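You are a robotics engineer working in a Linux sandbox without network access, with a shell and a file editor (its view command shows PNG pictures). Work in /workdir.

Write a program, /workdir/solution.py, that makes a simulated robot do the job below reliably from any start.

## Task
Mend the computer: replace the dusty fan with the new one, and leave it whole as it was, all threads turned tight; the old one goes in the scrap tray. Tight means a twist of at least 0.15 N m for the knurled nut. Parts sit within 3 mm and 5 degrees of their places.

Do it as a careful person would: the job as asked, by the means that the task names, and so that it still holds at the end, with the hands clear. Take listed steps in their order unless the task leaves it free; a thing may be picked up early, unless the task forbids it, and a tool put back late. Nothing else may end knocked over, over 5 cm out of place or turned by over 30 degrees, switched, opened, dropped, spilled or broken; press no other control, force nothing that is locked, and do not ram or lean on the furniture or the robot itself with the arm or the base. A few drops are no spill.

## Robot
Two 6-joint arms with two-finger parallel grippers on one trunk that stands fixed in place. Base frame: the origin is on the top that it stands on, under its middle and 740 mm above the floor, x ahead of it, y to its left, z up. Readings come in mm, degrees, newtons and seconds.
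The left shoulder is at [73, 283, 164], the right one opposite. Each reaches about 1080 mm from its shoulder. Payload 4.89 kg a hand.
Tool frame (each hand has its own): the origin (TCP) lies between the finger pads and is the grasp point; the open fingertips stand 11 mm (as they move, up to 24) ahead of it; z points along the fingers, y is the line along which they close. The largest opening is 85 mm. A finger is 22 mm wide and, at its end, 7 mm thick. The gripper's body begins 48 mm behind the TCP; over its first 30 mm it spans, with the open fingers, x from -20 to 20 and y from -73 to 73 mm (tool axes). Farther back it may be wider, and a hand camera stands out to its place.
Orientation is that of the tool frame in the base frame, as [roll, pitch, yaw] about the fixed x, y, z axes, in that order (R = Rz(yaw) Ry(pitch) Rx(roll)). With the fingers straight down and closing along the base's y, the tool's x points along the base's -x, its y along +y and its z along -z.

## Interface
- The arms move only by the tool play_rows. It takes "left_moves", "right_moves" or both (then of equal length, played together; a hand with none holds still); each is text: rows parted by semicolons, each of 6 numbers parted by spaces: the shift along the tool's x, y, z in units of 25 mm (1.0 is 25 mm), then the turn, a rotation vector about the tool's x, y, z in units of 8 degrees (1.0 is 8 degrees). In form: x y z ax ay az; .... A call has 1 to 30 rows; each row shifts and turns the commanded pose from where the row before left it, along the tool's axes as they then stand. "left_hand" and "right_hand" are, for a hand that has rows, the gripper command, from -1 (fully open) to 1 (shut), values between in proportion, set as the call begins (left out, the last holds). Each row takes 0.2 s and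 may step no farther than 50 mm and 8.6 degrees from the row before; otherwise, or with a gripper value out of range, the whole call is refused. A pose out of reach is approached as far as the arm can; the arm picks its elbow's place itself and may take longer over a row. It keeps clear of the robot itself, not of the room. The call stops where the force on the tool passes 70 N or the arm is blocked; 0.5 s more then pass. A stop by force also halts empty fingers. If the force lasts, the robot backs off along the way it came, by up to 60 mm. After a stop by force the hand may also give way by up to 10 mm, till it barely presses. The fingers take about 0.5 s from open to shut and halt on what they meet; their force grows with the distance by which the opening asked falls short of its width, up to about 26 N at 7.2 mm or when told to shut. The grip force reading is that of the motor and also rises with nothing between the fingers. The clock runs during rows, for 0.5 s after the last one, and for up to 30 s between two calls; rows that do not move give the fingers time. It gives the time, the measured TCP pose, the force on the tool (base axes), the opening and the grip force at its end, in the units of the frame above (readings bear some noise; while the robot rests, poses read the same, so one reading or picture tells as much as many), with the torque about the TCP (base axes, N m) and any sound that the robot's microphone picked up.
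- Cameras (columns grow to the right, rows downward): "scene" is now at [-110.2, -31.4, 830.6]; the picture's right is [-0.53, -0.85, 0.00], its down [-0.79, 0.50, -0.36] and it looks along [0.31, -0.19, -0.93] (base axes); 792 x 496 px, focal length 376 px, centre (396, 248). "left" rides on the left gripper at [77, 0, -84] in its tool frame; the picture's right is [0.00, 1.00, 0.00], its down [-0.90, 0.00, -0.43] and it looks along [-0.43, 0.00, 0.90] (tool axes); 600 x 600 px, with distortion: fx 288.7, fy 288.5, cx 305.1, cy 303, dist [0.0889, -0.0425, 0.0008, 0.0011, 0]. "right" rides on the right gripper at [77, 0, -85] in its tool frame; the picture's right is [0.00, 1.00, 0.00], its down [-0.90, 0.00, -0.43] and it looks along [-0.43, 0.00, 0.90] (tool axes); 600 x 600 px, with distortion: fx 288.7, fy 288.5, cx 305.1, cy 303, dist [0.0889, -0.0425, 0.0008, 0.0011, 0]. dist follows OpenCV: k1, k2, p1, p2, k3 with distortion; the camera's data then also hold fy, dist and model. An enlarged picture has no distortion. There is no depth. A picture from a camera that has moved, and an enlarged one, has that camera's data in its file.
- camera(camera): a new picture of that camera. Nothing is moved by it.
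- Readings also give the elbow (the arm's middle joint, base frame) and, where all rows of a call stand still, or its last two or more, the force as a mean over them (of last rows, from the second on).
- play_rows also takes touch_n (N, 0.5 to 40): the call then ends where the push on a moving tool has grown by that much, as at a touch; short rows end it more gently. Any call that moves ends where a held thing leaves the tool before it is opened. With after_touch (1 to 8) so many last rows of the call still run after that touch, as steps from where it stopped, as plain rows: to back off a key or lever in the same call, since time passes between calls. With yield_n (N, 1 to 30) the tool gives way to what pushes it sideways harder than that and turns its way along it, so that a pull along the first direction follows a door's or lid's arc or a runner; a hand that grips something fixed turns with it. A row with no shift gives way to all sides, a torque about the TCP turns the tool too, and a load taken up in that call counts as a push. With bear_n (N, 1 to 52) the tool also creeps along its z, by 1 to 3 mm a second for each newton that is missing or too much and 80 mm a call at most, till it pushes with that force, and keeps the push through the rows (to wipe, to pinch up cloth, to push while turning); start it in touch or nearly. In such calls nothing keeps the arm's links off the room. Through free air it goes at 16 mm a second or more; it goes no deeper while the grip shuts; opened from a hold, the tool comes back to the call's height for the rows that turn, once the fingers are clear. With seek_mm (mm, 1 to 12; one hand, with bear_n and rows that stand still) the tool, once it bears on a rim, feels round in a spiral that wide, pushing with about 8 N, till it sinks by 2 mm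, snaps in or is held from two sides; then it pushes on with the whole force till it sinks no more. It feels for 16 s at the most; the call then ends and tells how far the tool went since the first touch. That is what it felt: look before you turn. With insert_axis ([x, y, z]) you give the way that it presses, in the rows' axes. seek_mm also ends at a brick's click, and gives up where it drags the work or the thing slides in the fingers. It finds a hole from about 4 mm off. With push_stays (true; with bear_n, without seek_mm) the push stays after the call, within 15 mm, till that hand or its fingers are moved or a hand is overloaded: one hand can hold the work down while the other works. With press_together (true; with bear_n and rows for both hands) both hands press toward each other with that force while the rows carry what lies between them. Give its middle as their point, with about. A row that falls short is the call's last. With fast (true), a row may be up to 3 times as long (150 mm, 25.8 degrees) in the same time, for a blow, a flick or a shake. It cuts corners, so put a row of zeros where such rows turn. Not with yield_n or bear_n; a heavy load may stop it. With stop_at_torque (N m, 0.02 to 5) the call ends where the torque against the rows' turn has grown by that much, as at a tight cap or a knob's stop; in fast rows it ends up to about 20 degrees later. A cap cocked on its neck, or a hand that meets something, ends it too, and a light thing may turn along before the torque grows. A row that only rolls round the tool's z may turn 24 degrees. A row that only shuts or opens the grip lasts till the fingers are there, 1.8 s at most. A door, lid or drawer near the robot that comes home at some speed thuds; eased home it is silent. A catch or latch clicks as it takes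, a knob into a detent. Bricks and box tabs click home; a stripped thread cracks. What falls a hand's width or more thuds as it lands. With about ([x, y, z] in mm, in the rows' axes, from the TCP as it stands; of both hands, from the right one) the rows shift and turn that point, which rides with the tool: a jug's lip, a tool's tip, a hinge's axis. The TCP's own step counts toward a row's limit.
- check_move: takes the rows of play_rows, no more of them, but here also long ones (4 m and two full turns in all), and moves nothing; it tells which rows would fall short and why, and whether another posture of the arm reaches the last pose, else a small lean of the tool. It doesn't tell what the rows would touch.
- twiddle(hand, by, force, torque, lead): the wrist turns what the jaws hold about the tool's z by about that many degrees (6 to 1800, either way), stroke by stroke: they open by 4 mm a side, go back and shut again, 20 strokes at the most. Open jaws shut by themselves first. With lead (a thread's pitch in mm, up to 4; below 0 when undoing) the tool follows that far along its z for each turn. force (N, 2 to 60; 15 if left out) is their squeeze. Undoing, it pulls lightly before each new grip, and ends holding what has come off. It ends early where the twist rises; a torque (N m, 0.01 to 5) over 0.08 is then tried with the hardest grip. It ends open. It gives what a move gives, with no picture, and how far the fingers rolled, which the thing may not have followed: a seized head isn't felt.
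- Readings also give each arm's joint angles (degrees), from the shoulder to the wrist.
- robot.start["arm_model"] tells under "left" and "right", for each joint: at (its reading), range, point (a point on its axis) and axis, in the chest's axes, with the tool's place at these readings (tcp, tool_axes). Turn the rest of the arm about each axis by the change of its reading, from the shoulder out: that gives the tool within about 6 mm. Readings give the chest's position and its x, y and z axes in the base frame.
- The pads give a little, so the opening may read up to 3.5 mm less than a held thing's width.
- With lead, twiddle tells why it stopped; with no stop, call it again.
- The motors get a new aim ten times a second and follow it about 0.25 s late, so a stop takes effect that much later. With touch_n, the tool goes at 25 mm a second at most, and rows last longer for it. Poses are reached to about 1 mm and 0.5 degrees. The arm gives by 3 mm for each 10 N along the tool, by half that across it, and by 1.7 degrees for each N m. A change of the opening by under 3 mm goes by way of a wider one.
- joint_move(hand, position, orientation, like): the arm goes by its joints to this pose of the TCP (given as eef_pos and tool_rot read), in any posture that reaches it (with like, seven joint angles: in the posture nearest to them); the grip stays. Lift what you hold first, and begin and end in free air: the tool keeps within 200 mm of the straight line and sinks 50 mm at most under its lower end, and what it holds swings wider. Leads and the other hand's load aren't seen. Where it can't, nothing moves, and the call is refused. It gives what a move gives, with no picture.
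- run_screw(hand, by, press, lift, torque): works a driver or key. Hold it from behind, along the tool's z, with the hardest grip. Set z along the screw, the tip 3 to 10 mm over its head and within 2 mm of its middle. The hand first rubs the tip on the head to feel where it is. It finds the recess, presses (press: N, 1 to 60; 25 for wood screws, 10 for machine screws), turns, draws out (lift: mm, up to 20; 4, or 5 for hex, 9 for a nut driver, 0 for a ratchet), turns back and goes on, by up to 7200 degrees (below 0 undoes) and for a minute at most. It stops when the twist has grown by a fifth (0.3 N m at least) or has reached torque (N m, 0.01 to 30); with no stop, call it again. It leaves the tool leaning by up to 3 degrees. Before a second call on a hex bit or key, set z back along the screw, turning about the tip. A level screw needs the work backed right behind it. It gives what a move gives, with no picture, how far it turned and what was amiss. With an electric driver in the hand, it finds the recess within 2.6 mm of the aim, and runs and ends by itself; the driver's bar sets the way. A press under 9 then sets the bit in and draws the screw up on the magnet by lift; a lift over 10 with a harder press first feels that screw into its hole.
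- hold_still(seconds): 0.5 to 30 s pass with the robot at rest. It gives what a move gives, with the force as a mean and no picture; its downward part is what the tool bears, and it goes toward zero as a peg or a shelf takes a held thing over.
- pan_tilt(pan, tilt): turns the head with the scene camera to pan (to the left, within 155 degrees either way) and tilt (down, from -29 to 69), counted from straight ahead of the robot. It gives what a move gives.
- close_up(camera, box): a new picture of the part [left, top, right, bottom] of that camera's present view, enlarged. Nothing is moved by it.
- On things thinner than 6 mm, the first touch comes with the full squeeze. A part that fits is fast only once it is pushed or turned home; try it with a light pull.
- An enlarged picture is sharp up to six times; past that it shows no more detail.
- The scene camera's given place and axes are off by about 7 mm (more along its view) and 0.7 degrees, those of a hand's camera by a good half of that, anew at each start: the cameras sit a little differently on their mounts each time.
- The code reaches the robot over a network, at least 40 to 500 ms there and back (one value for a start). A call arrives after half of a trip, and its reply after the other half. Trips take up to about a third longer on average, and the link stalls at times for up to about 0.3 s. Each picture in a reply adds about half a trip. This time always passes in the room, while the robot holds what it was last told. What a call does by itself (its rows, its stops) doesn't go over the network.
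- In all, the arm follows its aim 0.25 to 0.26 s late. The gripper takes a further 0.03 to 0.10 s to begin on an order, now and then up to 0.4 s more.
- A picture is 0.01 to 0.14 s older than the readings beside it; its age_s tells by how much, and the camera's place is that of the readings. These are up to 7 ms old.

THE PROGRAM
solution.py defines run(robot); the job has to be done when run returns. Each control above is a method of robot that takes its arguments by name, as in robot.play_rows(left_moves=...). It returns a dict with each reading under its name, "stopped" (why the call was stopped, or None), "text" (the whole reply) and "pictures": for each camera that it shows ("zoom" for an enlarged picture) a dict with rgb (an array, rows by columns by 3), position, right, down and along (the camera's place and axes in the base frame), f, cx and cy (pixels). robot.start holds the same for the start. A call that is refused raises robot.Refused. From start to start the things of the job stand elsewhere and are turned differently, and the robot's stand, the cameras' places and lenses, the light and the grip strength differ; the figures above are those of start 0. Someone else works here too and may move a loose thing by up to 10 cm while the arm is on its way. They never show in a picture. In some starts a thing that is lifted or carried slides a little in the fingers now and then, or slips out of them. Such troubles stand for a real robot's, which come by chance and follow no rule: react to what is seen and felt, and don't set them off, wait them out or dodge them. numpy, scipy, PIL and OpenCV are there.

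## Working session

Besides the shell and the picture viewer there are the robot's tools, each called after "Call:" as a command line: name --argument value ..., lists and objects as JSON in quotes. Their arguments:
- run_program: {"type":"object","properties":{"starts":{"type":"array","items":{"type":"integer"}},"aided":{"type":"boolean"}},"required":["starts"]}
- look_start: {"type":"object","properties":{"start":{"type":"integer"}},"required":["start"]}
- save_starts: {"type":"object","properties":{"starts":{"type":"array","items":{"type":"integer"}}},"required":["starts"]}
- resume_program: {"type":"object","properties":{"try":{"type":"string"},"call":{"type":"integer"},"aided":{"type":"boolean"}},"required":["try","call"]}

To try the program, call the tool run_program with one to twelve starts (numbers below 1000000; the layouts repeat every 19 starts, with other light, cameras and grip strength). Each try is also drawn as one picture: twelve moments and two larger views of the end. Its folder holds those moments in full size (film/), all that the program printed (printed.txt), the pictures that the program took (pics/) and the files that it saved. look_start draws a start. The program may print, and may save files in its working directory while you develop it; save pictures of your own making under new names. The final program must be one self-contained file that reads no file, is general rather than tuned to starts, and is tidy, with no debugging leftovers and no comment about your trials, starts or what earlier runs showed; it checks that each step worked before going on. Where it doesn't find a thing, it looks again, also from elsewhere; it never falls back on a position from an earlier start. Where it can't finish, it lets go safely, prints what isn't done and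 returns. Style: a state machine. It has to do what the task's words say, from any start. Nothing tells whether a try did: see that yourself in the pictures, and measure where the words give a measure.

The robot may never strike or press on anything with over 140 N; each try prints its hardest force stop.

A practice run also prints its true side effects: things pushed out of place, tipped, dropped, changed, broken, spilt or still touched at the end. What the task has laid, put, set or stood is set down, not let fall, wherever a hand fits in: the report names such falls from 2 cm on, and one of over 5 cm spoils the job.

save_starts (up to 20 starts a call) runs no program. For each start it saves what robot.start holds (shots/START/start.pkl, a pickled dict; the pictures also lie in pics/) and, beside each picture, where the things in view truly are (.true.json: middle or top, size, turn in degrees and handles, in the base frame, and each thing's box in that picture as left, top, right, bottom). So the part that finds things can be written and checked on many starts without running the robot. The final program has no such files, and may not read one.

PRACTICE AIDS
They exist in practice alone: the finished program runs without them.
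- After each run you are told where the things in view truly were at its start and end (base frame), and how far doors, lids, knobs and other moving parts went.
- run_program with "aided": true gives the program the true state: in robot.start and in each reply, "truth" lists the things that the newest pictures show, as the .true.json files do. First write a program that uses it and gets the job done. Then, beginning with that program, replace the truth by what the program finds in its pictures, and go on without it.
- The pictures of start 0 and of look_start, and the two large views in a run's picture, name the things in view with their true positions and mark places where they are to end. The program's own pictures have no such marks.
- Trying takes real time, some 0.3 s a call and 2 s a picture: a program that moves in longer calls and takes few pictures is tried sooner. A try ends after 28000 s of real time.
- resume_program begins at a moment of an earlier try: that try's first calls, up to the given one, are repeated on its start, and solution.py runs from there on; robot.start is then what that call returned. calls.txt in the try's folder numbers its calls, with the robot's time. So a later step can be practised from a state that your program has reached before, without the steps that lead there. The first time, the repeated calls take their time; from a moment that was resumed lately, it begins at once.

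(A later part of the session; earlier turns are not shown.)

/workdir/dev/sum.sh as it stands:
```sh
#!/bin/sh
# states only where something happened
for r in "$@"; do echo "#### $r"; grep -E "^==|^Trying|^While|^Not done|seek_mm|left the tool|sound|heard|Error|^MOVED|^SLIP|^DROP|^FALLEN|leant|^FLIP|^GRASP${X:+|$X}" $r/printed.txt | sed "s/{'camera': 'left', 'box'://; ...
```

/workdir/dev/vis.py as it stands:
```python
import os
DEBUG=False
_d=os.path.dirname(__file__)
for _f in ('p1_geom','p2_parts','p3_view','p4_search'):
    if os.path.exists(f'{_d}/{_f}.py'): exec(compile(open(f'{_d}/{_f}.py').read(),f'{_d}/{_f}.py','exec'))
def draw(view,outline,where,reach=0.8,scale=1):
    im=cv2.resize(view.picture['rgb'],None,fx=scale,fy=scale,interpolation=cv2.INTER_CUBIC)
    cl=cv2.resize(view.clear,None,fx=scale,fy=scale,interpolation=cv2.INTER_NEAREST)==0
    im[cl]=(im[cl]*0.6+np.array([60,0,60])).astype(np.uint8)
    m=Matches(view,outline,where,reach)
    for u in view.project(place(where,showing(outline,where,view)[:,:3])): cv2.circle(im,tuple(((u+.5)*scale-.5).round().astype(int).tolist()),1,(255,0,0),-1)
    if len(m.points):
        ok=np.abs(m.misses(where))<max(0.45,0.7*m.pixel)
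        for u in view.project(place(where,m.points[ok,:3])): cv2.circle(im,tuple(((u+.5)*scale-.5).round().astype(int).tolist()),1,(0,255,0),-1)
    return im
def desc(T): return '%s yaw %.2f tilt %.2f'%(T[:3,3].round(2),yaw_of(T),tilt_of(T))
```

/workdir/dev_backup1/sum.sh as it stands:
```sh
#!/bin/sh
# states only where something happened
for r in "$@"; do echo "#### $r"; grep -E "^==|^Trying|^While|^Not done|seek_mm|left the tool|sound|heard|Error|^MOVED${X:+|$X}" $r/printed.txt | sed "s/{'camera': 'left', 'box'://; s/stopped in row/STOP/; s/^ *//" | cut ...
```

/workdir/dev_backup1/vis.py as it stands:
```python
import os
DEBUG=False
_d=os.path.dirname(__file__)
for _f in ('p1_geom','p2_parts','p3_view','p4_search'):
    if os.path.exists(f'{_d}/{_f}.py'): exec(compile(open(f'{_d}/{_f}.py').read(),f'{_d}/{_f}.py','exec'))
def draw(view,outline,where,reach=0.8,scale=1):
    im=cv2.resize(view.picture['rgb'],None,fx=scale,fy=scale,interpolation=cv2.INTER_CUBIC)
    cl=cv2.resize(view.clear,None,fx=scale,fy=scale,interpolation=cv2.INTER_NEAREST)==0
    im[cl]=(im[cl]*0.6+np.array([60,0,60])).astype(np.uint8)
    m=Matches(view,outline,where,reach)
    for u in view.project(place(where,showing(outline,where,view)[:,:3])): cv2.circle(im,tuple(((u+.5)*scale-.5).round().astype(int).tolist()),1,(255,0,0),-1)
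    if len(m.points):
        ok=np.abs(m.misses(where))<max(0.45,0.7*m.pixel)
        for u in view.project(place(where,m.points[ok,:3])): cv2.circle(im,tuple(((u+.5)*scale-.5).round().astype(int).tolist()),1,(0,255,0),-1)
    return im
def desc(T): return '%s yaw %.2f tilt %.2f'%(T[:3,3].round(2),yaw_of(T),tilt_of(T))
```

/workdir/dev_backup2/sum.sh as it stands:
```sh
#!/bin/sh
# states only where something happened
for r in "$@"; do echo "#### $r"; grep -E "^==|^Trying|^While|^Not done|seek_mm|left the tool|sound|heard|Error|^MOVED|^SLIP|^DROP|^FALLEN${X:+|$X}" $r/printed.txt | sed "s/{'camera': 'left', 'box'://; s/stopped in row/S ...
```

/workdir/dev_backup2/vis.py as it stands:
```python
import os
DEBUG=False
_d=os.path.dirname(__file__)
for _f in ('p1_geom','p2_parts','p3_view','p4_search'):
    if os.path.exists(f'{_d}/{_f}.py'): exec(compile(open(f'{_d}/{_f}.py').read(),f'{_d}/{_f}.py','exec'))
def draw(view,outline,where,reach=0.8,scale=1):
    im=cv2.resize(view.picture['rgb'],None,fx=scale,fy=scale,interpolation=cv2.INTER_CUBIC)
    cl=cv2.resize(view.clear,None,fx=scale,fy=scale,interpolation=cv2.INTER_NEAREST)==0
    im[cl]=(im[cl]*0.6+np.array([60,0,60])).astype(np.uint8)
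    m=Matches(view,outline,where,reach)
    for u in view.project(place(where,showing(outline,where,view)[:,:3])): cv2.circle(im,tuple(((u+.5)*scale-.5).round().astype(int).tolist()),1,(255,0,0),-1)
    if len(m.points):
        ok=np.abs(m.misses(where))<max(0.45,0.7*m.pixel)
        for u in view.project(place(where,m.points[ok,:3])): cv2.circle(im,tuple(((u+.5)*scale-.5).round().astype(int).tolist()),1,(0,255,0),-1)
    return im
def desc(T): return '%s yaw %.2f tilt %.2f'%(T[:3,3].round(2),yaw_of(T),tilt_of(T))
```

```bash
cd /workdir; grep -n "SCRAP_FAN" runs/029_start100/printed.txt | head; awk '/== SCRAP_FAN/{c++} c==2' runs/029_start100/printed.txt | cut -c1-260 | head -70; ls runs/029_start100 runs/029_start100/film
```

```text
414:== SCRAP_FAN after call 298 t=628
443:== SCRAP_FAN after call 319 t=660
480:== SCRAP_FAN after call 349 t=753
545:== SCRAP_FAN after call 385 t=838
610:== SCRAP_FAN after call 421 t=922
675:== SCRAP_FAN after call 457 t=1006
740:== SCRAP_FAN after call 493 t=1089
805:== SCRAP_FAN after call 529 t=1169
== SCRAP_FAN after call 319 t=660
      #320 t=663 rows12  -> [147.7, -219.8, 105.8] [-179.8, -0.5, 76.7] F[-0.1, -0.1, 0.5] Tz-0.02 gap 85.2 j6 -33 
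      #321 close_up {'camera': 'left', 'box': [79, 34, 490, 444]}
    see scrap tray ok: [ 148.8 -221.2   25.1] yaw -82.8 tilt 0.0 share 0.54 n 101 | true [151.0, -223.0, 13.0] -83.0 tilt 0
      #322 t=667 rows14  -> [156.2, 116.4, 226.1] [-179.9, -0.3, 76.7] F[-0.2, 0.4, -0.1] Tz-0.01 gap 85.2 j6 -56 
      #323 close_up {'camera': 'left', 'box': [186, 150, 431, 395]}
      #324 t=671 rows14  -> [101.5, 83.5, 226.0] [179.7, -0.4, 166.6] F[-0.4, -0.1, 0.5] Tz-0.02 gap 85.2 j6 46 
      #325 close_up {'camera': 'left', 'box': [186, 153, 430, 398]}
      #326 t=675 rows14  -> [134.7, 29.8, 226.6] [179.7, 0.3, -103.5] F[0.7, 0.2, -0.5] Tz-0.01 gap 85.2 j6 136 
      #327 close_up {'camera': 'left', 'box': [183, 150, 428, 395]}
      #328 t=682 rows30  -> [181.6, 57.9, 226.0] [-179.6, -0.1, 26.3] F[-0.8, 0.3, -0.2] Tz0.00 gap 85.2 j6 -103 
      #329 t=684 rows6  -> [189.5, 62.5, 226.6] [-179.6, 0.0, -13.3] F[0.8, 1.4, 0.1] Tz-0.02 gap 85.2 j6 -144 
      #330 close_up {'camera': 'left', 'box': [186, 150, 431, 395]}
FALLEN dusty fan [165.9  60.9  49.2] yaw -0.5 tilt 50.8 0.93 | true ([166.0, 67.0, 45.0], -90.0, 51) [67.1 23.3 -8.1] 37s
      #331 t=716 rows6  -> [142.3, 134.3, 150.4] [-179.7, 0.1, -13.3] F[-1.1, 0.7, -0.3] Tz0.01 gap 85.2 j6 -146 
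      #332 close_up {'camera': 'left', 'box': [49, 0, 509, 460]}
    see computer ok: [144.7 134.7  52.9] yaw -91.4 tilt 0.0 share 0.92 n 378 | true [163.0, 132.0, 37.0] -91.0 tilt 0
GRASP dusty fan tilt 51 turn 90 gap 66 held pitch -0 hand tilt 51 at [0. 0. 9.] room 6.1 1s
      #333 t=723 rows22 {'left_hand': -0.5529411764705883} -> [165.1, 42.6, 118.3] [-180.0, -51.2, 89.6] F[0.6, 0.1, -0.1] Tz-0.02 gap 65.9 j6 -16 
      #334 t=726 rows11 {'touch_n': 3} -> [165.0, 42.9, 62.7] [-179.9, -51.2, 89.5] F[0.1, -0.6, 0.3] Tz-0.01 gap 65.9 j6 -16 
      #335 t=727 rows2  -> [165.0, 42.9, 62.8] [-179.9, -51.1, 89.5] F[-0.2, -0.2, -0.5] Tz-0.01 gap 65.9 j6 -16 
      #336 t=728 rows2  -> [166.0, 43.5, 63.3] [-179.9, -51.1, 89.5] F[-0.6, -0.7, -0.6] Tz0.00 gap 65.9 j6 -16 
      #337 t=730 rows7 {'touch_n': 3} -> [166.4, 54.0, 54.8] [-179.9, -51.1, 89.5] F[-0.2, 0.2, 0.0] Tz0.01 gap 65.9 j6 -16 
      #338 t=732 rows3 {'left_hand': 1.0} -> [166.3, 53.7, 54.9] [-179.9, -51.1, 89.5] F[-0.8, -0.8, 0.7] Tz-0.02 gap 50.2 j6 -16 
      #339 t=734 rows5 {'touch_n': 12} -> [165.6, 54.9, 67.3] [-179.9, -51.1, 89.5] F[-1.0, 0.3, -0.3] Tz0.00 gap 50.2 j6 -16 
      #340 t=740 rows25  -> [475.2, 130.9, 57.6] [179.9, -0.6, 89.3] F[-0.4, -1.2, -0.8] Tz-0.01 gap 50.2 j6 -71 
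      #341 t=742 rows6 {'touch_n': 6} -> [474.5, 132.3, 37.3] [179.9, -0.6, 89.4] F[-0.7, -0.4, 0.5] Tz0.01 gap 50.2 j6 -71 
      #342 t=744 rows13 {'touch_n': 4} -> [474.5, 132.1, 24.1] [179.9, -0.6, 89.3] F[-0.6, -0.8, -0.2] Tz-0.01 gap 50.2 j6 -71 ['stopped in row 9 (left hand): the force on the tool changed by as much as was asked; the commanded pose now li']
      #343 t=745 rows7 {'touch_n': 4} -> [474.6, 132.0, 24.1] [179.9, -0.6, 89.3] F[-0.2, 0.4, 0.9] Tz-0.02 gap 50.2 j6 -71 ['stopped in row 2 (left hand): the force on the tool changed by as much as was asked; the commanded pose now li']
      #344 t=746 rows3 {'left_hand': -0.5529411764705883} -> [474.6, 132.0, 24.1] [179.9, -0.6, 89.3] F[0.5, -0.1, 0.1] Tz0.00 gap 66.0 j6 -71 
      #345 t=748 rows6  -> [473.3, 132.3, 69.3] [179.9, -0.6, 89.4] F[0.5, -0.9, -0.1] Tz0.01 gap 66.0 j6 -71 
      #346 close_up {'camera': 'left', 'box': [207, 199, 416, 408]}
    see dusty fan ok: [474.3 132.6  14.7] yaw -0.9 tilt 0.0 share 1.00 n 180 | true [475.0, 133.0, 8.0] -91.0 tilt 0
Trying to put the dusty fan in the scrap tray: the dusty fan is not where it was put.
      #347 t=750 rows3 {'left_hand': -0.8352941176470587} -> [473.2, 132.3, 69.2] [179.9, -0.6, 89.4] F[-0.8, 0.0, 0.2] Tz0.00 gap 77.9 j6 -71 
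      #348 t=751 rows3  -> [473.2, 132.3, 69.2] [179.9, -0.6, 89.4] F[0.0, -0.1, -1.0] Tz0.03 gap 77.9 j6 -71 
      #349 t=753 rows3 {'left_hand': -1.0} -> [473.2, 132.3, 69.2] [179.9, -0.6, 89.4] F[0.1, 0.6, 0.4] Tz0.00 gap 84.7 j6 -71 
runs/029_start100:
calls.txt
fallen_0940_nut.pkl
fallen_0941_nut.pkl
fallen_0942_nut.pkl
fallen_0943_nut.pkl
fallen_1160_nut.pkl
fallen_1161_nut.pkl
fallen_1162_nut.pkl
fallen_1163_nut.pkl
fallen_1380_nut.pkl
fallen_1381_nut.pkl
fallen_1382_nut.pkl
fallen_1383_nut.pkl
fallen_1570_nut.pkl
fallen_1571_nut.pkl
fallen_1572_nut.pkl
fallen_1573_nut.pkl
fallen_1760_nut.pkl
fallen_1761_nut.pkl
fallen_1762_nut.pkl
fallen_1763_nut.pkl
fallen_2010_nut.pkl
fallen_2011_nut.pkl
fallen_2012_nut.pkl
fallen_2013_nut.pkl
fallen_2510_duct.pkl
fallen_2511_duct.pkl
fallen_2512_duct.pkl
fallen_2513_duct.pkl
fallen_2780_duct.pkl
fallen_2781_duct.pkl
fallen_2782_duct.pkl
fallen_2783_duct.pkl
fallen_3300_dusty_fan.pkl
fallen_3301_dusty_fan.pkl
fallen_3302_dusty_fan.pkl
fallen_3303_dusty_fan.pkl
fallen_3640_dusty_fan.pkl
fallen_3641_dusty_fan.pkl
fallen_3642_dusty_fan.pkl
fallen_3643_dusty_fan.pkl
fallen_4000_dusty_fan.pkl
fallen_4001_dusty_fan.pkl
fallen_4002_dusty_fan.pkl
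fallen_4003_dusty_fan.pkl
fallen_4360_dusty_fan.pkl
fallen_4361_dusty_fan.pkl
fallen_4362_dusty_fan.pkl
fallen_4363_dusty_fan.pkl
fallen_4720_dusty_fan.pkl
fallen_4721_dusty_fan.pkl
fallen_4722_dusty_fan.pkl
fallen_4723_dusty_fan.pkl
fallen_5080_dusty_fan.pkl
fallen_5081_dusty_fan.pkl
fallen_5082_dusty_fan.pkl
fallen_5083_dusty_fan.pkl
fallen_5440_dusty_fan.pkl
fallen_5441_dusty_fan.pkl
fallen_5442_dusty_fan.pkl
fallen_5443_dusty_fan.pkl
film
film.png
pics
printed.txt
solution.py
view_368_dusty_fan.pkl
view_370_dusty_fan.pkl
view_372_dusty_fan.pkl
view_374_dusty_fan.pkl
view_376_dusty_fan.pkl
view_404_dusty_fan.pkl
view_406_dusty_fan.pkl
view_408_dusty_fan.pkl
view_410_dusty_fan.pkl
view_412_dusty_fan.pkl
view_440_dusty_fan.pkl
view_442_dusty_fan.pkl
view_444_dusty_fan.pkl
view_446_dusty_fan.pkl
view_448_dusty_fan.pkl
view_476_dusty_fan.pkl
view_478_dusty_fan.pkl
view_480_dusty_fan.pkl
view_482_dusty_fan.pkl
view_484_dusty_fan.pkl
view_512_dusty_fan.pkl
view_514_dusty_fan.pkl
view_516_dusty_fan.pkl
view_518_dusty_fan.pkl
view_520_dusty_fan.pkl
view_548_dusty_fan.pkl
view_550_dusty_fan.pkl
view_552_dusty_fan.pkl
view_554_dusty_fan.pkl
view_556_dusty_fan.pkl

runs/029_start100/film:
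00_0s.png
01_73s.png
02_121s.png
03_255s.png
04_410s.png
05_714s.png
06_812s.png
07_947s.png
08_1036s.png
09_1143s.png
10_1221s.png
11_1254s.png
```

View /workdir/runs/029_start100/film/11_1254s.png

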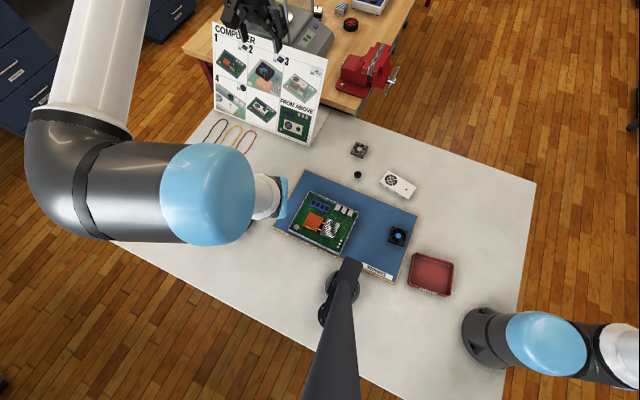

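```bash
cd /workdir; ls runs/029_start100/pics | head -8; grep -h "see nut ok\|see duct ok" runs/029_start100/printed.txt | cut -c1-150 | tail -8; cat dev/t9.py | head -40
```

```text
000_left.json
000_left.png
000_right.json
000_right.png
000_scene.json
000_scene.png
007_scene.json
007_scene.png
    see duct ok: [144.4 135.5  52.6] yaw -90.6 tilt 0.0 share 0.99 n 190 | true [145.0, 135.0, 46.0] -90.0 tilt 0
    see duct ok: [173.4 111.3  55.6] yaw -112.4 tilt 29.5 share 0.99 n 174 | true [170.0, 112.0, 49.0] -112.0 tilt 29
    see duct ok: [173.  111.1  55.1] yaw -112.3 tilt 29.5 share 0.97 n 193 | true [170.0, 112.0, 49.0] -112.0 tilt 29
    see duct ok: [172.8 111.3  55. ] yaw -112.3 tilt 29.5 share 0.96 n 179 | true [170.0, 112.0, 49.0] -112.0 tilt 29
    see duct ok: [182.7 104.3  51.2] yaw -103.5 tilt 29.2 share 0.99 n 174 | true [179.0, 105.0, 45.0] -103.0 tilt 29
    see duct ok: [181.7 104.2  50.6] yaw -103.6 tilt 29.2 share 0.97 n 158 | true [179.0, 105.0, 45.0] -103.0 tilt 29
    see duct ok: [181.8 104.2  50.6] yaw -103.5 tilt 29.1 share 0.96 n 126 | true [179.0, 105.0, 45.0] -103.0 tilt 29
    see duct ok: [397.  -40.   13.4] yaw -101.7 tilt 0.0 share 0.95 n 193 | true [397.0, -40.0, 7.0] -102.0 tilt 0
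import sys,pickle,glob
sys.path.insert(0,'/workdir/dev')
from vis import *
import vis
def loadview(f):
    d=pickle.load(open(f,'rb'))
    v=View(d['picture']); v.camera=d['camera']; v.tool=d['tool']; v.clear=d['clear']
    return v,d
def tile(ims,cols,size,out):
    ims=[cv2.resize(i,(size,size),interpolation=cv2.INTER_AREA) for i in ims]
    while len(ims)%cols: ims.append(np.zeros_like(ims[0]))
    cv2.imwrite(out,np.vstack([np.hstack(ims[k:k+cols]) for k in range(0,len(ims),cols)])[...,::-1])
if __name__=='__main__':
    ims=[]
    for f in ['runs/021_start12/view_109_scrap_tray.pkl','runs/021_start12/view_138_scrap_tray.pkl']:
        v,d=loadview(f); t=d['truth']['scrap tray']
        ims.append(draw(v,tray_outline(),level(*t['centre'][:2],26,t['yaw'])))
    v,d=loadview('runs/021_start12/view_311_nut.pkl')
    im=draw(v,nut_outline(),d['where'],scale=4); u=(v.project(d['where'][:3,3])*4).astype(int)
    ims.append(im[u[1]-300:u[1]+300,u[0]-300:u[0]+300])
    tile(ims,3,620,'/tmp/m.png')
```

```bash
cd /workdir; for d in runs/02[0-7]_start*; do grep -H "^Trying\|^SLIP" $d/printed.txt | sed 's#runs/##; s#/printed.txt##' | cut -c1-150; done | awk '{k=$1; c[k]++; if (c[k]<=4) print}' | head -90
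```

```text
021_start11:Trying to put the dusty fan in the scrap tray: the dusty fan meets no support where it should.
021_start12:Trying to put the dusty fan in the scrap tray: the dusty fan meets no support where it should.
021_start12:Trying to put the dusty fan in the scrap tray: the dusty fan meets no support where it should.
021_start12:Trying to put the dusty fan in the scrap tray: the dusty fan meets no support where it should.
021_start12:Trying to put the dusty fan in the scrap tray: the dusty fan meets no support where it should.
022_start100:Trying to put the nut aside: the nut has slipped out of the fingers.
022_start100:Trying to put the nut aside: the nut has slipped out of the fingers.
022_start100:Trying to put the duct aside: the duct has slipped out of the fingers.
022_start100:Trying to put the duct aside: the duct has slipped out of the fingers.
022_start101:Trying to put the nut aside: the nut has slipped out of the fingers.
022_start101:Trying to put the nut aside: the nut has moved.
022_start101:Trying to put the nut aside: the nut has moved.
022_start101:Trying to put the nut aside: the nut has moved.
022_start102:Trying to put the nut aside: the nut has slipped out of the fingers.
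022_start102:Trying to put the nut aside: the nut has slipped out of the fingers.
022_start102:Trying to put the nut aside: the nut has moved.
022_start102:Trying to put the nut aside: something is in the way over the nut.
022_start103:Trying to put the duct aside: the duct has slipped out of the fingers.
022_start103:Trying to put the duct aside: the fingers find no room beside the duct.
022_start103:Trying to put the duct aside: the fingers find no room beside the duct.
022_start103:Trying to put the duct aside: the fingers find no room beside the duct.
023_start106:SLIP duct top at [112.5 253.3  -6.4] held 9.8 s {}
023_start106:Trying to put the duct aside: the duct has slipped out of the fingers.
023_start106:SLIP dusty fan top at [223.9 -24.4  -2.3] held 8.8 s {}
023_start106:Trying to put the dusty fan in the scrap tray: the dusty fan has slipped out of the fingers.
023_start112:Trying to put the dusty fan in the scrap tray: no place to look from is in reach.
023_start112:Trying to put the dusty fan in the scrap tray: no place to look from is in reach.
023_start112:Trying to put the dusty fan in the scrap tray: a pose is out of reach.
023_start112:Trying to put the dusty fan in the scrap tray: a pose is out of reach.
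023_start114:SLIP nut top at [  8.9 166.8  -2.4] held 4.4 s {}
023_start114:Trying to set the nut on its stud: the nut has slipped out of the fingers.
025_start100:SLIP nut top at [31.5 30.2 31.1] held 5.6 s {}
025_start100:Trying to put the nut aside: the nut has slipped out of the fingers.
025_start100:SLIP nut top at [39.9 50.  15.5] held 6.9 s {}
025_start100:Trying to put the nut aside: the nut has slipped out of the fingers.
025_start100:Trying to put the nut aside: the nut has moved.
025_start100:SLIP duct top at [26.6 50.8 30.8] held 8.0 s {}
025_start100:Trying to put the duct aside: the duct has slipped out of the fingers.
025_start100:SLIP duct top at [20.8 52.5 15.7] held 7.3 s {}
025_start101:SLIP nut top at [28.4 27.7 33. ] held 5.9 s {}
025_start101:Trying to put the nut aside: the nut has slipped out of the fingers.
025_start101:Trying to put the nut aside: the nut sticks.
025_start101:Trying to put the nut aside: the nut has moved.
025_start101:Trying to put the nut aside: the nut sticks.
025_start101:SLIP nut top at [  1.  221.4 -27.9] held 14.5 s {}
025_start102:SLIP nut top at [28.8 28.7 32.7] held 5.4 s {}
025_start102:Trying to put the nut aside: the nut has slipped out of the fingers.
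025_start102:SLIP nut top at [40.1 52.2 15.6] held 6.6 s {}
025_start102:Trying to put the nut aside: the nut has slipped out of the fingers.
025_start102:Trying to put the nut aside: the nut has moved.
025_start102:SLIP duct top at [26.2 50.3 30. ] held 7.8 s {}
025_start102:Trying to put the duct aside: the duct has slipped out of the fingers.
025_start102:SLIP duct top at [110.5 212.4  -3.6] held 9.2 s {}
025_start103:SLIP duct top at [35.  80.6  8.8] held 7.8 s {}
025_start103:Trying to put the duct aside: the duct has slipped out of the fingers.
025_start103:Trying to put the duct aside: something is in the way over the duct.
025_start103:Trying to put the duct aside: something is in the way over the duct.
025_start103:Trying to put the duct aside: something is in the way over the duct.
025_start112:SLIP dusty fan top at [ 0.2  0.2 34. ] held 7.0 s {}
025_start112:Trying to put the dusty fan in the scrap tray: the dusty fan has slipped out of the fingers.
025_start112:SLIP new fan top at [ -6.5 -12.3  33.9] held 8.8 s {}
025_start112:Trying to fit the new fan: the new fan has slipped out of the fingers.
025_start112:SLIP duct top at [31.6 67.  17.4] held 7.9 s {}
025_start112:Trying to fit the duct: the duct has slipped out of the fingers.
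025_start112:SLIP duct top at [26.9 71.2 11.3] held 7.0 s {}
025_start112:Trying to fit the duct: the duct has slipped out of the fingers.
025_start117:SLIP duct top at [ 0.5  0.3 33. ] held 9.7 s {}
025_start117:Trying to put the duct aside: the duct has slipped out of the fingers.
025_start117:SLIP dusty fan top at [31.6 -1.4 34. ] held 7.3 s {}
025_start117:Trying to put the dusty fan in the scrap tray: the dusty fan has slipped out of the fingers.
025_start117:SLIP dusty fan top at [129.9  -4.6   8. ] held 7.0 s {}
025_start117:Trying to put the dusty fan in the scrap tray: the dusty fan has slipped out of the fingers.
025_start117:Trying to put the dusty fan in the scrap tray: the dusty fan sticks.
025_start117:SLIP new fan top at [101.1 -22.7  14.2] held 6.9 s {}
026_start100:SLIP nut top at [32.4 29.3 32.1] held 5.6 s {}
026_start100:Trying to put the nut aside: the nut has slipped out of the fingers.
026_start100:Trying to unscrew the nut: the nut is not on its stud.
026_start100:SLIP nut top at [32.7 87.1  2.4] held 6.9 s {}
026_start100:Trying to put the nut aside: the nut has slipped out of the fingers.
026_start100:Trying to put the nut aside: the fingers find no room beside the nut.
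026_start100:SLIP duct top at [29.9 50.1 29.5] held 7.9 s {}
026_start100:SLIP duct top at [24.4 49.8 22.1] held 7.4 s {}
026_start101:Trying to unscrew the nut: the nut is not on its stud.
026_start101:Trying to unscrew the nut: the nut is not on its stud.
026_start101:Trying to unscrew the nut: the nut is not on its stud.
026_start101:Trying to unscrew the nut: the nut is not on its stud.
026_start102:SLIP nut top at [31.6 28.7 33. ] held 5.4 s {}
026_start102:Trying to put the nut aside: the nut has slipped out of the fingers.
026_start102:SLIP nut top at [29.7 85.3  2.4] held 6.3 s {}
026_start102:Trying to put the nut aside: the nut has slipped out of the fingers.
```

```bash
cd /workdir; cat dev/t24.py; cat dev/t25.py | head -30; ls runs/029_start102/*.pkl | xargs -n1 basename | tr '\n' ' '
```

```text
import os, sys; sys.path.insert(0,'/workdir/dev')
from t23 import *
ims=[]
for k,fs,t in cases():
    if re.search(sys.argv[1],' '.join(k)):
        for f in fs:
            v,d=loadview(f); im=v.picture['rgb'].copy(); im[v.clear==0]//=2
            u=v.project(np.array(t['centre'])); cv2.circle(im,tuple(u.round().astype(int).tolist()),3,(255,0,0),-1)
            ims.append(im)
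tile(ims,int(sys.argv[2]) if len(sys.argv)>2 else 6,330,'/tmp/m.png')
import os, sys; sys.path.insert(0,'/workdir/dev')
from t23 import *
ims=[]
for k,fs,t in cases():
    if re.search(sys.argv[1],' '.join(k)):
        vs=[loadview(f)[0] for f in fs]; th=T[k[2]]; best=[]
        for az in range(0,360,20):
            for sp in (0,90) if k[2]!='nut' else (0,):
                R=Rotation.from_rotvec(t['tilt']*np.array([np.cos(np.radians(az)),np.sin(np.radians(az)),0]),degrees=True).as_matrix()
                g=pose(t['centre'],R)@level(0,0,th.size[2]/2,t['yaw']+sp/2)
                best.append(fit(vs,th.outline,g,FALLEN,(5,3,1.5,.8)))
        w,sh,n=max(best,key=lambda r:r[1]); print(k,desc(w),sh,n,[fit([v],th.outline,w,np.full(6,1e-3),(.8,))[1:] for v in vs])
        for v in vs:
            im=draw(v,th.outline,w,scale=3); u=(v.project(w[:3,3])*3).astype(int); r=int(3*0.9*th.size[0]/v.pixel_mm(w[:3,3]))
            im=np.pad(im,((r,r),(r,r),(0,0))); ims.append(im[u[1]:u[1]+2*r,u[0]:u[0]+2*r])
tile(ims,6,330,'/tmp/m.png')
fallen_0980_nut.pkl fallen_0981_nut.pkl fallen_0982_nut.pkl fallen_0983_nut.pkl fallen_3840_nut.pkl fallen_3841_nut.pkl fallen_3842_nut.pkl fallen_3843_nut.pkl fallen_4040_nut.pkl fallen_4041_nut.pkl fallen_4042_nut.pkl fallen_4043_nut.pkl fallen_4240_nut.pkl fallen_4241_nut.pkl fallen_4242_nut.pkl fallen_4243_nut.pkl fallen_4480_nut.pkl fallen_4481_nut.pkl fallen_4482_nut.pkl fallen_4483_nut.pkl fallen_4730_nut.pkl fallen_4731_nut.pkl fallen_4732_nut.pkl fallen_4733_nut.pkl fallen_5020_nut.pkl fallen_5021_nut.pkl fallen_5022_nut.pkl fallen_5023_nut.pkl fallen_5240_nut.pkl fallen_5241_nut.pkl fallen_5242_nut.pkl fallen_5243_nut.pkl view_479_nut.pkl view_481_nut.pkl view_483_nut.pkl 
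```

```bash
cd /workdir; awk '/== UNSCREW/{c++} c==2' runs/029_start102/printed.txt | cut -c1-230 | head -60
```

```text
== UNSCREW after call 102 t=179
      #103 t=181 rows4  -> [194.1, 133.6, 148.9] [179.9, 0.0, -164.5] F[0.1, 0.5, 0.0] Tz-0.03 gap 85.4 j6 55 
      #104 close_up {'camera': 'left', 'box': [108, 38, 541, 472]}
    see computer ok: [194.2 133.9  53.6] yaw -91.4 tilt 0.0 share 0.96 n 317 | true [212.0, 131.0, 37.0] -91.0 tilt 0
      #105 t=188 rows29 {'left_hand': 0.0117647058823529} -> [193.6, 101.8, 116.0] [-179.8, 0.0, -14.6] F[0.9, -0.3, -0.6] Tz0.01 gap 41.9 j6 -150 
      #106 close_up {'camera': 'left', 'box': [34, 64, 418, 448]}
    see computer ok: [194.1 134.2  53.9] yaw -91.4 tilt 0.0 share 0.92 n 335 | true [212.0, 131.0, 37.0] -91.0 tilt 0
    see nut ok: [193.3 101.8  72.7] yaw -91.4 tilt 0.0 share 0.99 n 77 | true [193.0, 102.0, 65.0] 151.0 tilt 0
      #107 t=191 rows10 {'touch_n': 6} -> [194.0, 102.5, 87.7] [-179.8, 0.0, -14.5] F[-0.2, 0.5, -0.8] Tz0.00 gap 41.9 j6 -150 
      #108 close_up {'camera': 'left', 'box': [0, 45, 442, 487]}
    see computer ok: [194.  134.2  54. ] yaw -91.3 tilt 0.0 share 0.94 n 315 | true [212.0, 131.0, 37.0] -91.0 tilt 0
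    see nut ok: [193.3 101.8  72.9] yaw -91.3 tilt 0.0 share 1.00 n 78 | true [193.0, 102.0, 65.0] 151.0 tilt 0
      #109 t=192 rows2  -> [193.7, 101.5, 86.4] [-179.8, 0.0, -14.5] F[-0.2, 0.2, -0.5] Tz0.05 gap 41.9 j6 -150 
      #110 t=194 rows3 {'left_hand': 1.0} -> [193.7, 101.6, 86.5] [-179.8, 0.0, -14.6] F[-1.2, 0.3, -0.1] Tz-0.01 gap 23.8 j6 -150 
      #111 t=197 rows13  -> [193.2, 101.6, 86.4] [179.8, 0.4, -74.7] F[0.1, 0.1, 0.0] Tz-0.11 gap 24.4 j6 150 
      #112 t=198 rows6 {'touch_n': 4} -> [193.2, 101.6, 86.4] [179.8, 0.4, -74.7] F[1.1, 0.5, 0.2] Tz-0.02 gap 24.4 j6 150 ['stopped in row 2 (left hand): the force on the tool changed by as much as was asked; the commanded pose n
      #113 t=199 rows2  -> [193.2, 101.7, 86.7] [180.0, 0.2, -74.3] F[1.0, 0.7, 0.5] Tz-0.09 gap 24.4 j6 150 
      #114 t=200 rows3 {'left_hand': 0.0117647058823529} -> [193.0, 100.9, 86.6] [-179.6, -0.1, -74.3] F[0.4, -0.3, -0.8] Tz0.00 gap 42.3 j6 150 
      #115 t=203 rows13  -> [192.9, 100.6, 86.9] [179.8, -0.4, -14.8] F[0.9, 0.3, -0.1] Tz0.00 gap 42.3 j6 -150 
      #116 close_up {'camera': 'left', 'box': [0, 48, 439, 487]}
    see computer ok: [193.7 134.   53.8] yaw -91.4 tilt 0.0 share 0.94 n 310 | true [212.0, 131.0, 37.0] -91.0 tilt 0
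    see nut ok: [192.9 101.6  72.6] yaw -91.4 tilt 0.0 share 0.97 n 78 | true [193.0, 102.0, 65.0] 152.0 tilt 0
      #117 t=205 rows2  -> [192.9, 100.6, 86.9] [179.8, -0.4, -14.5] F[0.4, -0.3, -0.2] Tz0.01 gap 42.3 j6 -150 
      #118 t=206 rows2  -> [193.2, 101.7, 87.2] [179.8, -0.4, -14.5] F[0.3, -0.1, 0.2] Tz-0.02 gap 42.3 j6 -150 
      #119 t=207 rows3 {'left_hand': 1.0} -> [193.1, 101.7, 87.3] [179.8, -0.4, -14.5] F[-0.3, -0.2, 1.2] Tz0.00 gap 24.3 j6 -150 
      #120 t=210 rows13  -> [192.9, 101.7, 86.3] [-179.6, -0.1, -74.4] F[1.8, -0.9, 0.1] Tz-0.23 gap 24.3 j6 150 
      #121 t=211 rows6 {'touch_n': 4} -> [192.2, 101.9, 86.3] [-179.7, 0.0, -74.3] F[-2.9, -0.1, 0.8] Tz-0.04 gap 24.3 j6 150 ['stopped in row 3 (left hand): the force on the tool changed by as much as was asked; the commanded pos
      #122 t=212 rows2  -> [192.3, 101.9, 86.3] [-179.7, 0.0, -74.3] F[-2.0, 0.1, 0.5] Tz0.02 gap 24.3 j6 150 
      #123 t=214 rows3 {'left_hand': 0.0117647058823529} -> [192.4, 101.8, 86.4] [-180.0, -0.2, -74.6] F[-0.7, -0.5, -0.8] Tz0.07 gap 42.4 j6 150 
      #124 t=217 rows13  -> [193.2, 102.6, 86.3] [179.6, 0.3, -14.5] F[-0.7, 0.4, -0.4] Tz0.01 gap 42.4 j6 -150 
      #125 close_up {'camera': 'left', 'box': [0, 45, 442, 487]}
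    see computer ok: [192.9 134.5  53.5] yaw -91.3 tilt 0.1 share 0.93 n 312 | true [211.0, 131.0, 37.0] -91.0 tilt 0
    see nut ok: [192.2 102.1  72.5] yaw -91.3 tilt 0.1 share 0.97 n 78 | true [192.0, 102.0, 65.0] 152.0 tilt 0
      #126 t=218 rows2  -> [193.2, 102.5, 86.4] [179.8, 0.3, -14.5] F[-0.6, 0.7, -0.8] Tz0.02 gap 42.4 j6 -150 
      #127 t=219 rows2  -> [191.9, 101.5, 86.4] [179.8, 0.3, -14.5] F[0.4, 0.8, 0.4] Tz-0.02 gap 42.4 j6 -150 
      #128 t=220 rows2  -> [191.9, 101.5, 86.4] [179.8, 0.3, -14.5] F[0.7, 0.3, 0.5] Tz-0.01 gap 42.4 j6 -150 
      #129 t=221 rows2  -> [192.2, 102.3, 86.6] [179.8, 0.3, -14.4] F[-0.1, -0.2, 0.2] Tz0.00 gap 42.4 j6 -150 
      #130 t=223 rows3 {'left_hand': 1.0} -> [191.8, 102.2, 86.8] [179.8, 0.3, -14.5] F[-1.7, -1.2, 0.8] Tz0.00 gap 24.5 j6 -150 
      #131 t=226 rows13  -> [191.9, 102.5, 86.5] [180.0, -0.3, -74.7] F[-0.5, -0.1, 1.0] Tz-0.25 gap 24.5 j6 150 
      #132 t=227 rows6 {'touch_n': 4} -> [192.1, 102.4, 86.5] [180.0, -0.3, -74.5] F[1.2, 0.3, -1.0] Tz-0.04 gap 24.5 j6 150 ['stopped in row 3 (left hand): the force on the tool changed by as much as was asked; the commanded pose
      #133 t=228 rows2  -> [192.1, 102.2, 86.5] [-179.8, 0.1, -74.4] F[-0.8, -0.6, 0.3] Tz0.04 gap 24.5 j6 150 
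      #134 t=230 rows3 {'left_hand': 0.0117647058823529} -> [192.2, 102.8, 86.3] [179.9, 0.2, -74.4] F[-0.4, -0.2, 0.1] Tz0.00 gap 42.4 j6 150 
      #135 t=233 rows13  -> [191.8, 102.5, 86.4] [-179.8, 0.2, -14.4] F[0.7, 0.6, 0.9] Tz0.01 gap 42.4 j6 -150 
      #136 close_up {'camera': 'left', 'box': [0, 43, 442, 485]}
    see computer ok: [192.8 134.2  54. ] yaw -91.5 tilt 0.0 share 0.94 n 315 | true [211.0, 132.0, 37.0] -91.0 tilt 0
    see nut ok: [192.  101.8  72.9] yaw -91.5 tilt 0.0 share 0.99 n 78 | true [192.0, 102.0, 65.0] 152.0 tilt 0
      #137 t=234 rows2  -> [192.0, 102.5, 86.4] [-179.8, 0.2, -14.1] F[0.1, 0.1, 0.1] Tz-0.01 gap 42.4 j6 -150 
      #138 t=235 rows2  -> [192.3, 102.8, 87.3] [-179.8, 0.2, -14.1] F[-0.2, -0.4, 0.6] Tz0.02 gap 42.4 j6 -150 
      #139 t=236 rows2  -> [191.7, 101.9, 87.2] [-179.8, 0.2, -14.1] F[-0.7, 0.4, -0.2] Tz-0.03 gap 42.4 j6 -150 
      #140 t=237 rows3 {'left_hand': 1.0} -> [191.8, 102.3, 87.3] [-179.7, 0.2, -14.1] F[0.2, 1.5, 0.4] Tz-0.01 gap 24.2 j6 -150 
      #141 t=241 rows13  -> [192.1, 102.1, 87.1] [179.9, 0.2, -74.5] F[0.6, 0.2, 0.5] Tz-0.22 gap 24.3 j6 150 
      #142 t=242 rows6 {'touch_n': 4} -> [191.9, 102.0, 87.1] [-180.0, 0.3, -74.3] F[0.2, 0.0, -0.3] Tz-0.07 gap 24.3 j6 150 ['stopped in row 2 (left hand): the force on the tool changed by as much as was asked; the commanded pose
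      #143 t=243 rows2  -> [191.9, 102.1, 87.1] [179.9, 0.1, -74.3] F[-0.1, 3.2, 1.3] Tz-0.01 gap 24.3 j6 150 
      #144 t=244 rows3 {'left_hand': 0.0117647058823529} -> [191.9, 100.9, 87.0] [179.9, 0.1, -74.3] F[-0.6, -0.5, 0.0] Tz-0.01 gap 42.4 j6 150 
      #145 t=247 rows13  -> [191.6, 100.2, 86.6] [179.9, 0.3, -14.9] F[0.3, -0.4, -0.7] Tz0.01 gap 42.4 j6 -150 
      #146 close_up {'camera': 'left', 'box': [0, 46, 438, 485]}
    see computer ok: [192.5 134.4  53.7] yaw -91.6 tilt 0.0 share 0.93 n 310 | true [211.0, 131.0, 37.0] -91.0 tilt 0
    see nut ok: [191.6 102.   72.5] yaw -91.6 tilt 0.0 share 1.00 n 78 | true [192.0, 102.0, 65.0] 152.0 tilt 0
      #147 t=248 rows2  -> [192.1, 101.4, 86.9] [179.9, 0.2, -14.6] F[0.4, 1.4, 0.4] Tz0.02 gap 42.4 j6 -150 
      #148 t=250 rows2  -> [192.0, 101.4, 86.8] [179.9, 0.2, -14.6] F[0.3, -0.5, 0.5] Tz0.00 gap 42.4 j6 -150 
```

```bash
cd /workdir; W=170 N=12 dev/sum.sh runs/027_start*
```

```text
#### runs/027_start120
#### runs/027_start121
#### runs/027_start122
FIT_DUCT: Trying to fit the duct: the duct has moved.
#### runs/027_start123
STOW_NUT: FALLEN nut [461.8 129.5  14.3] yaw -9.4 tilt 1.9 | true ([462.0, 129.0, 7.0], 156.0, 0) [  1.7 217.3 -45.9] 5s
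FIT_FAN: #177 t=281 rows21  -> [245.6, 8.1, 65.8] [-180.0, -0.2, 15.7] F[0.0, -0.2, 0.0] Tz0.03 gap 0.0 j6 -116 ['STOP 12 (left hand): the held thing left the tool; the commanded 
FIT_FAN: FALLEN new fan [245.3 -57.9  24.6] yaw -16.7 tilt 0.3 | true ([245.0, -58.0, 18.0], 163.0, 0) [192.    4.1 -34.8] 18s
#### runs/027_start124
#### runs/027_start125
STOW_NUT: #92 t=151 rows20  -> [435.3, 132.6, 61.2] [180.0, 0.2, -74.2] F[-0.4, -0.5, 0.7] Tz-0.01 gap 0.2 j6 127 ['STOP 20 (left hand): the held thing left the tool; the commanded
STOW_NUT: FALLEN nut [381.3 119.5  16. ] yaw -3.9 tilt 21.3 | true ([379.0, 120.0, 9.0], -179.0, 21) [ 10.4 183.4 -43.9] 4s
STOW_NUT: Trying to put the nut aside: the nut sticks.
STOW_NUT: FALLEN nut [381.  119.7  15.8] yaw 6.7 tilt 21.0 | true ([379.0, 120.0, 9.0], 180.0, 21) [ 10.4 183.4 -43.9] 7s
#### runs/027_start126
FIT_DUCT: FALLEN duct None | true ([173.0, 134.0, 47.0], -86.0, 33) [  0.9 -21.2  -6. ] 57s
FIT_DUCT: Trying to fit the duct: the duct is nowhere to be seen.
FIT_DUCT: FALLEN duct None | true ([173.0, 134.0, 47.0], -86.0, 33) [  0.9 -21.5  -6. ] 56s
FIT_DUCT: Trying to fit the duct: the duct is nowhere to be seen.
FIT_DUCT: FALLEN duct None | true ([173.0, 134.0, 47.0], -86.0, 33) [  1.1 -21.6  -6. ] 58s
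FIT_DUCT: Trying to fit the duct: the duct is nowhere to be seen.
FIT_DUCT: FALLEN duct None | true ([173.0, 134.0, 47.0], -86.0, 33) [  0.8 -21.3  -5.9] 56s
FIT_DUCT: Trying to fit the duct: the duct is nowhere to be seen.
FIT_DUCT: FALLEN duct None | true ([173.0, 134.0, 47.0], -86.0, 33) [  1.  -21.6  -6. ] 53s
FIT_DUCT: Trying to fit the duct: the duct is nowhere to be seen.
FIT_DUCT: FALLEN duct None | true ([173.0, 134.0, 47.0], -86.0, 33) [  1.1 -21.3  -5.9] 54s
FIT_DUCT: Trying to fit the duct: the duct is nowhere to be seen.
#### runs/027_start127
#### runs/027_start128
#### runs/027_start129
STOW_DUCT: #99 t=168 rows23  -> [393.1, -60.4, 54.8] [179.8, -0.1, -90.5] F[-0.7, -0.1, 0.1] Tz0.03 gap 0.1 j6 131 ['STOP 20 (left hand): the held thing left the tool; the commanded
STOW_DUCT: FALLEN duct [333.5 -33.   24.8] yaw -89.1 tilt 0.2 | true ([334.0, -33.0, 17.0], -89.0, 0) [ 64.4 139.2 -36.4] 18s
FIT_DUCT: #200 t=339 rows3 {'bear_n': 8, 'seek_mm': 4} -> [195.9, 32.2, 61.6] [-180.0, -0.3, -91.1] F[0.0, 0.1, -0.4] Tz0.02 gap 56.6 j6 140 ['the left tool went since the first to
#### runs/027_start130
#### runs/027_start131
FIT_DUCT: #199 t=329 rows3 {'bear_n': 8, 'seek_mm': 4} -> [194.3, 33.3, 61.7] [-179.9, -0.7, -90.1] F[0.6, 0.3, 0.1] Tz0.01 gap 56.7 j6 141 ['the left tool went since the first tou
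```

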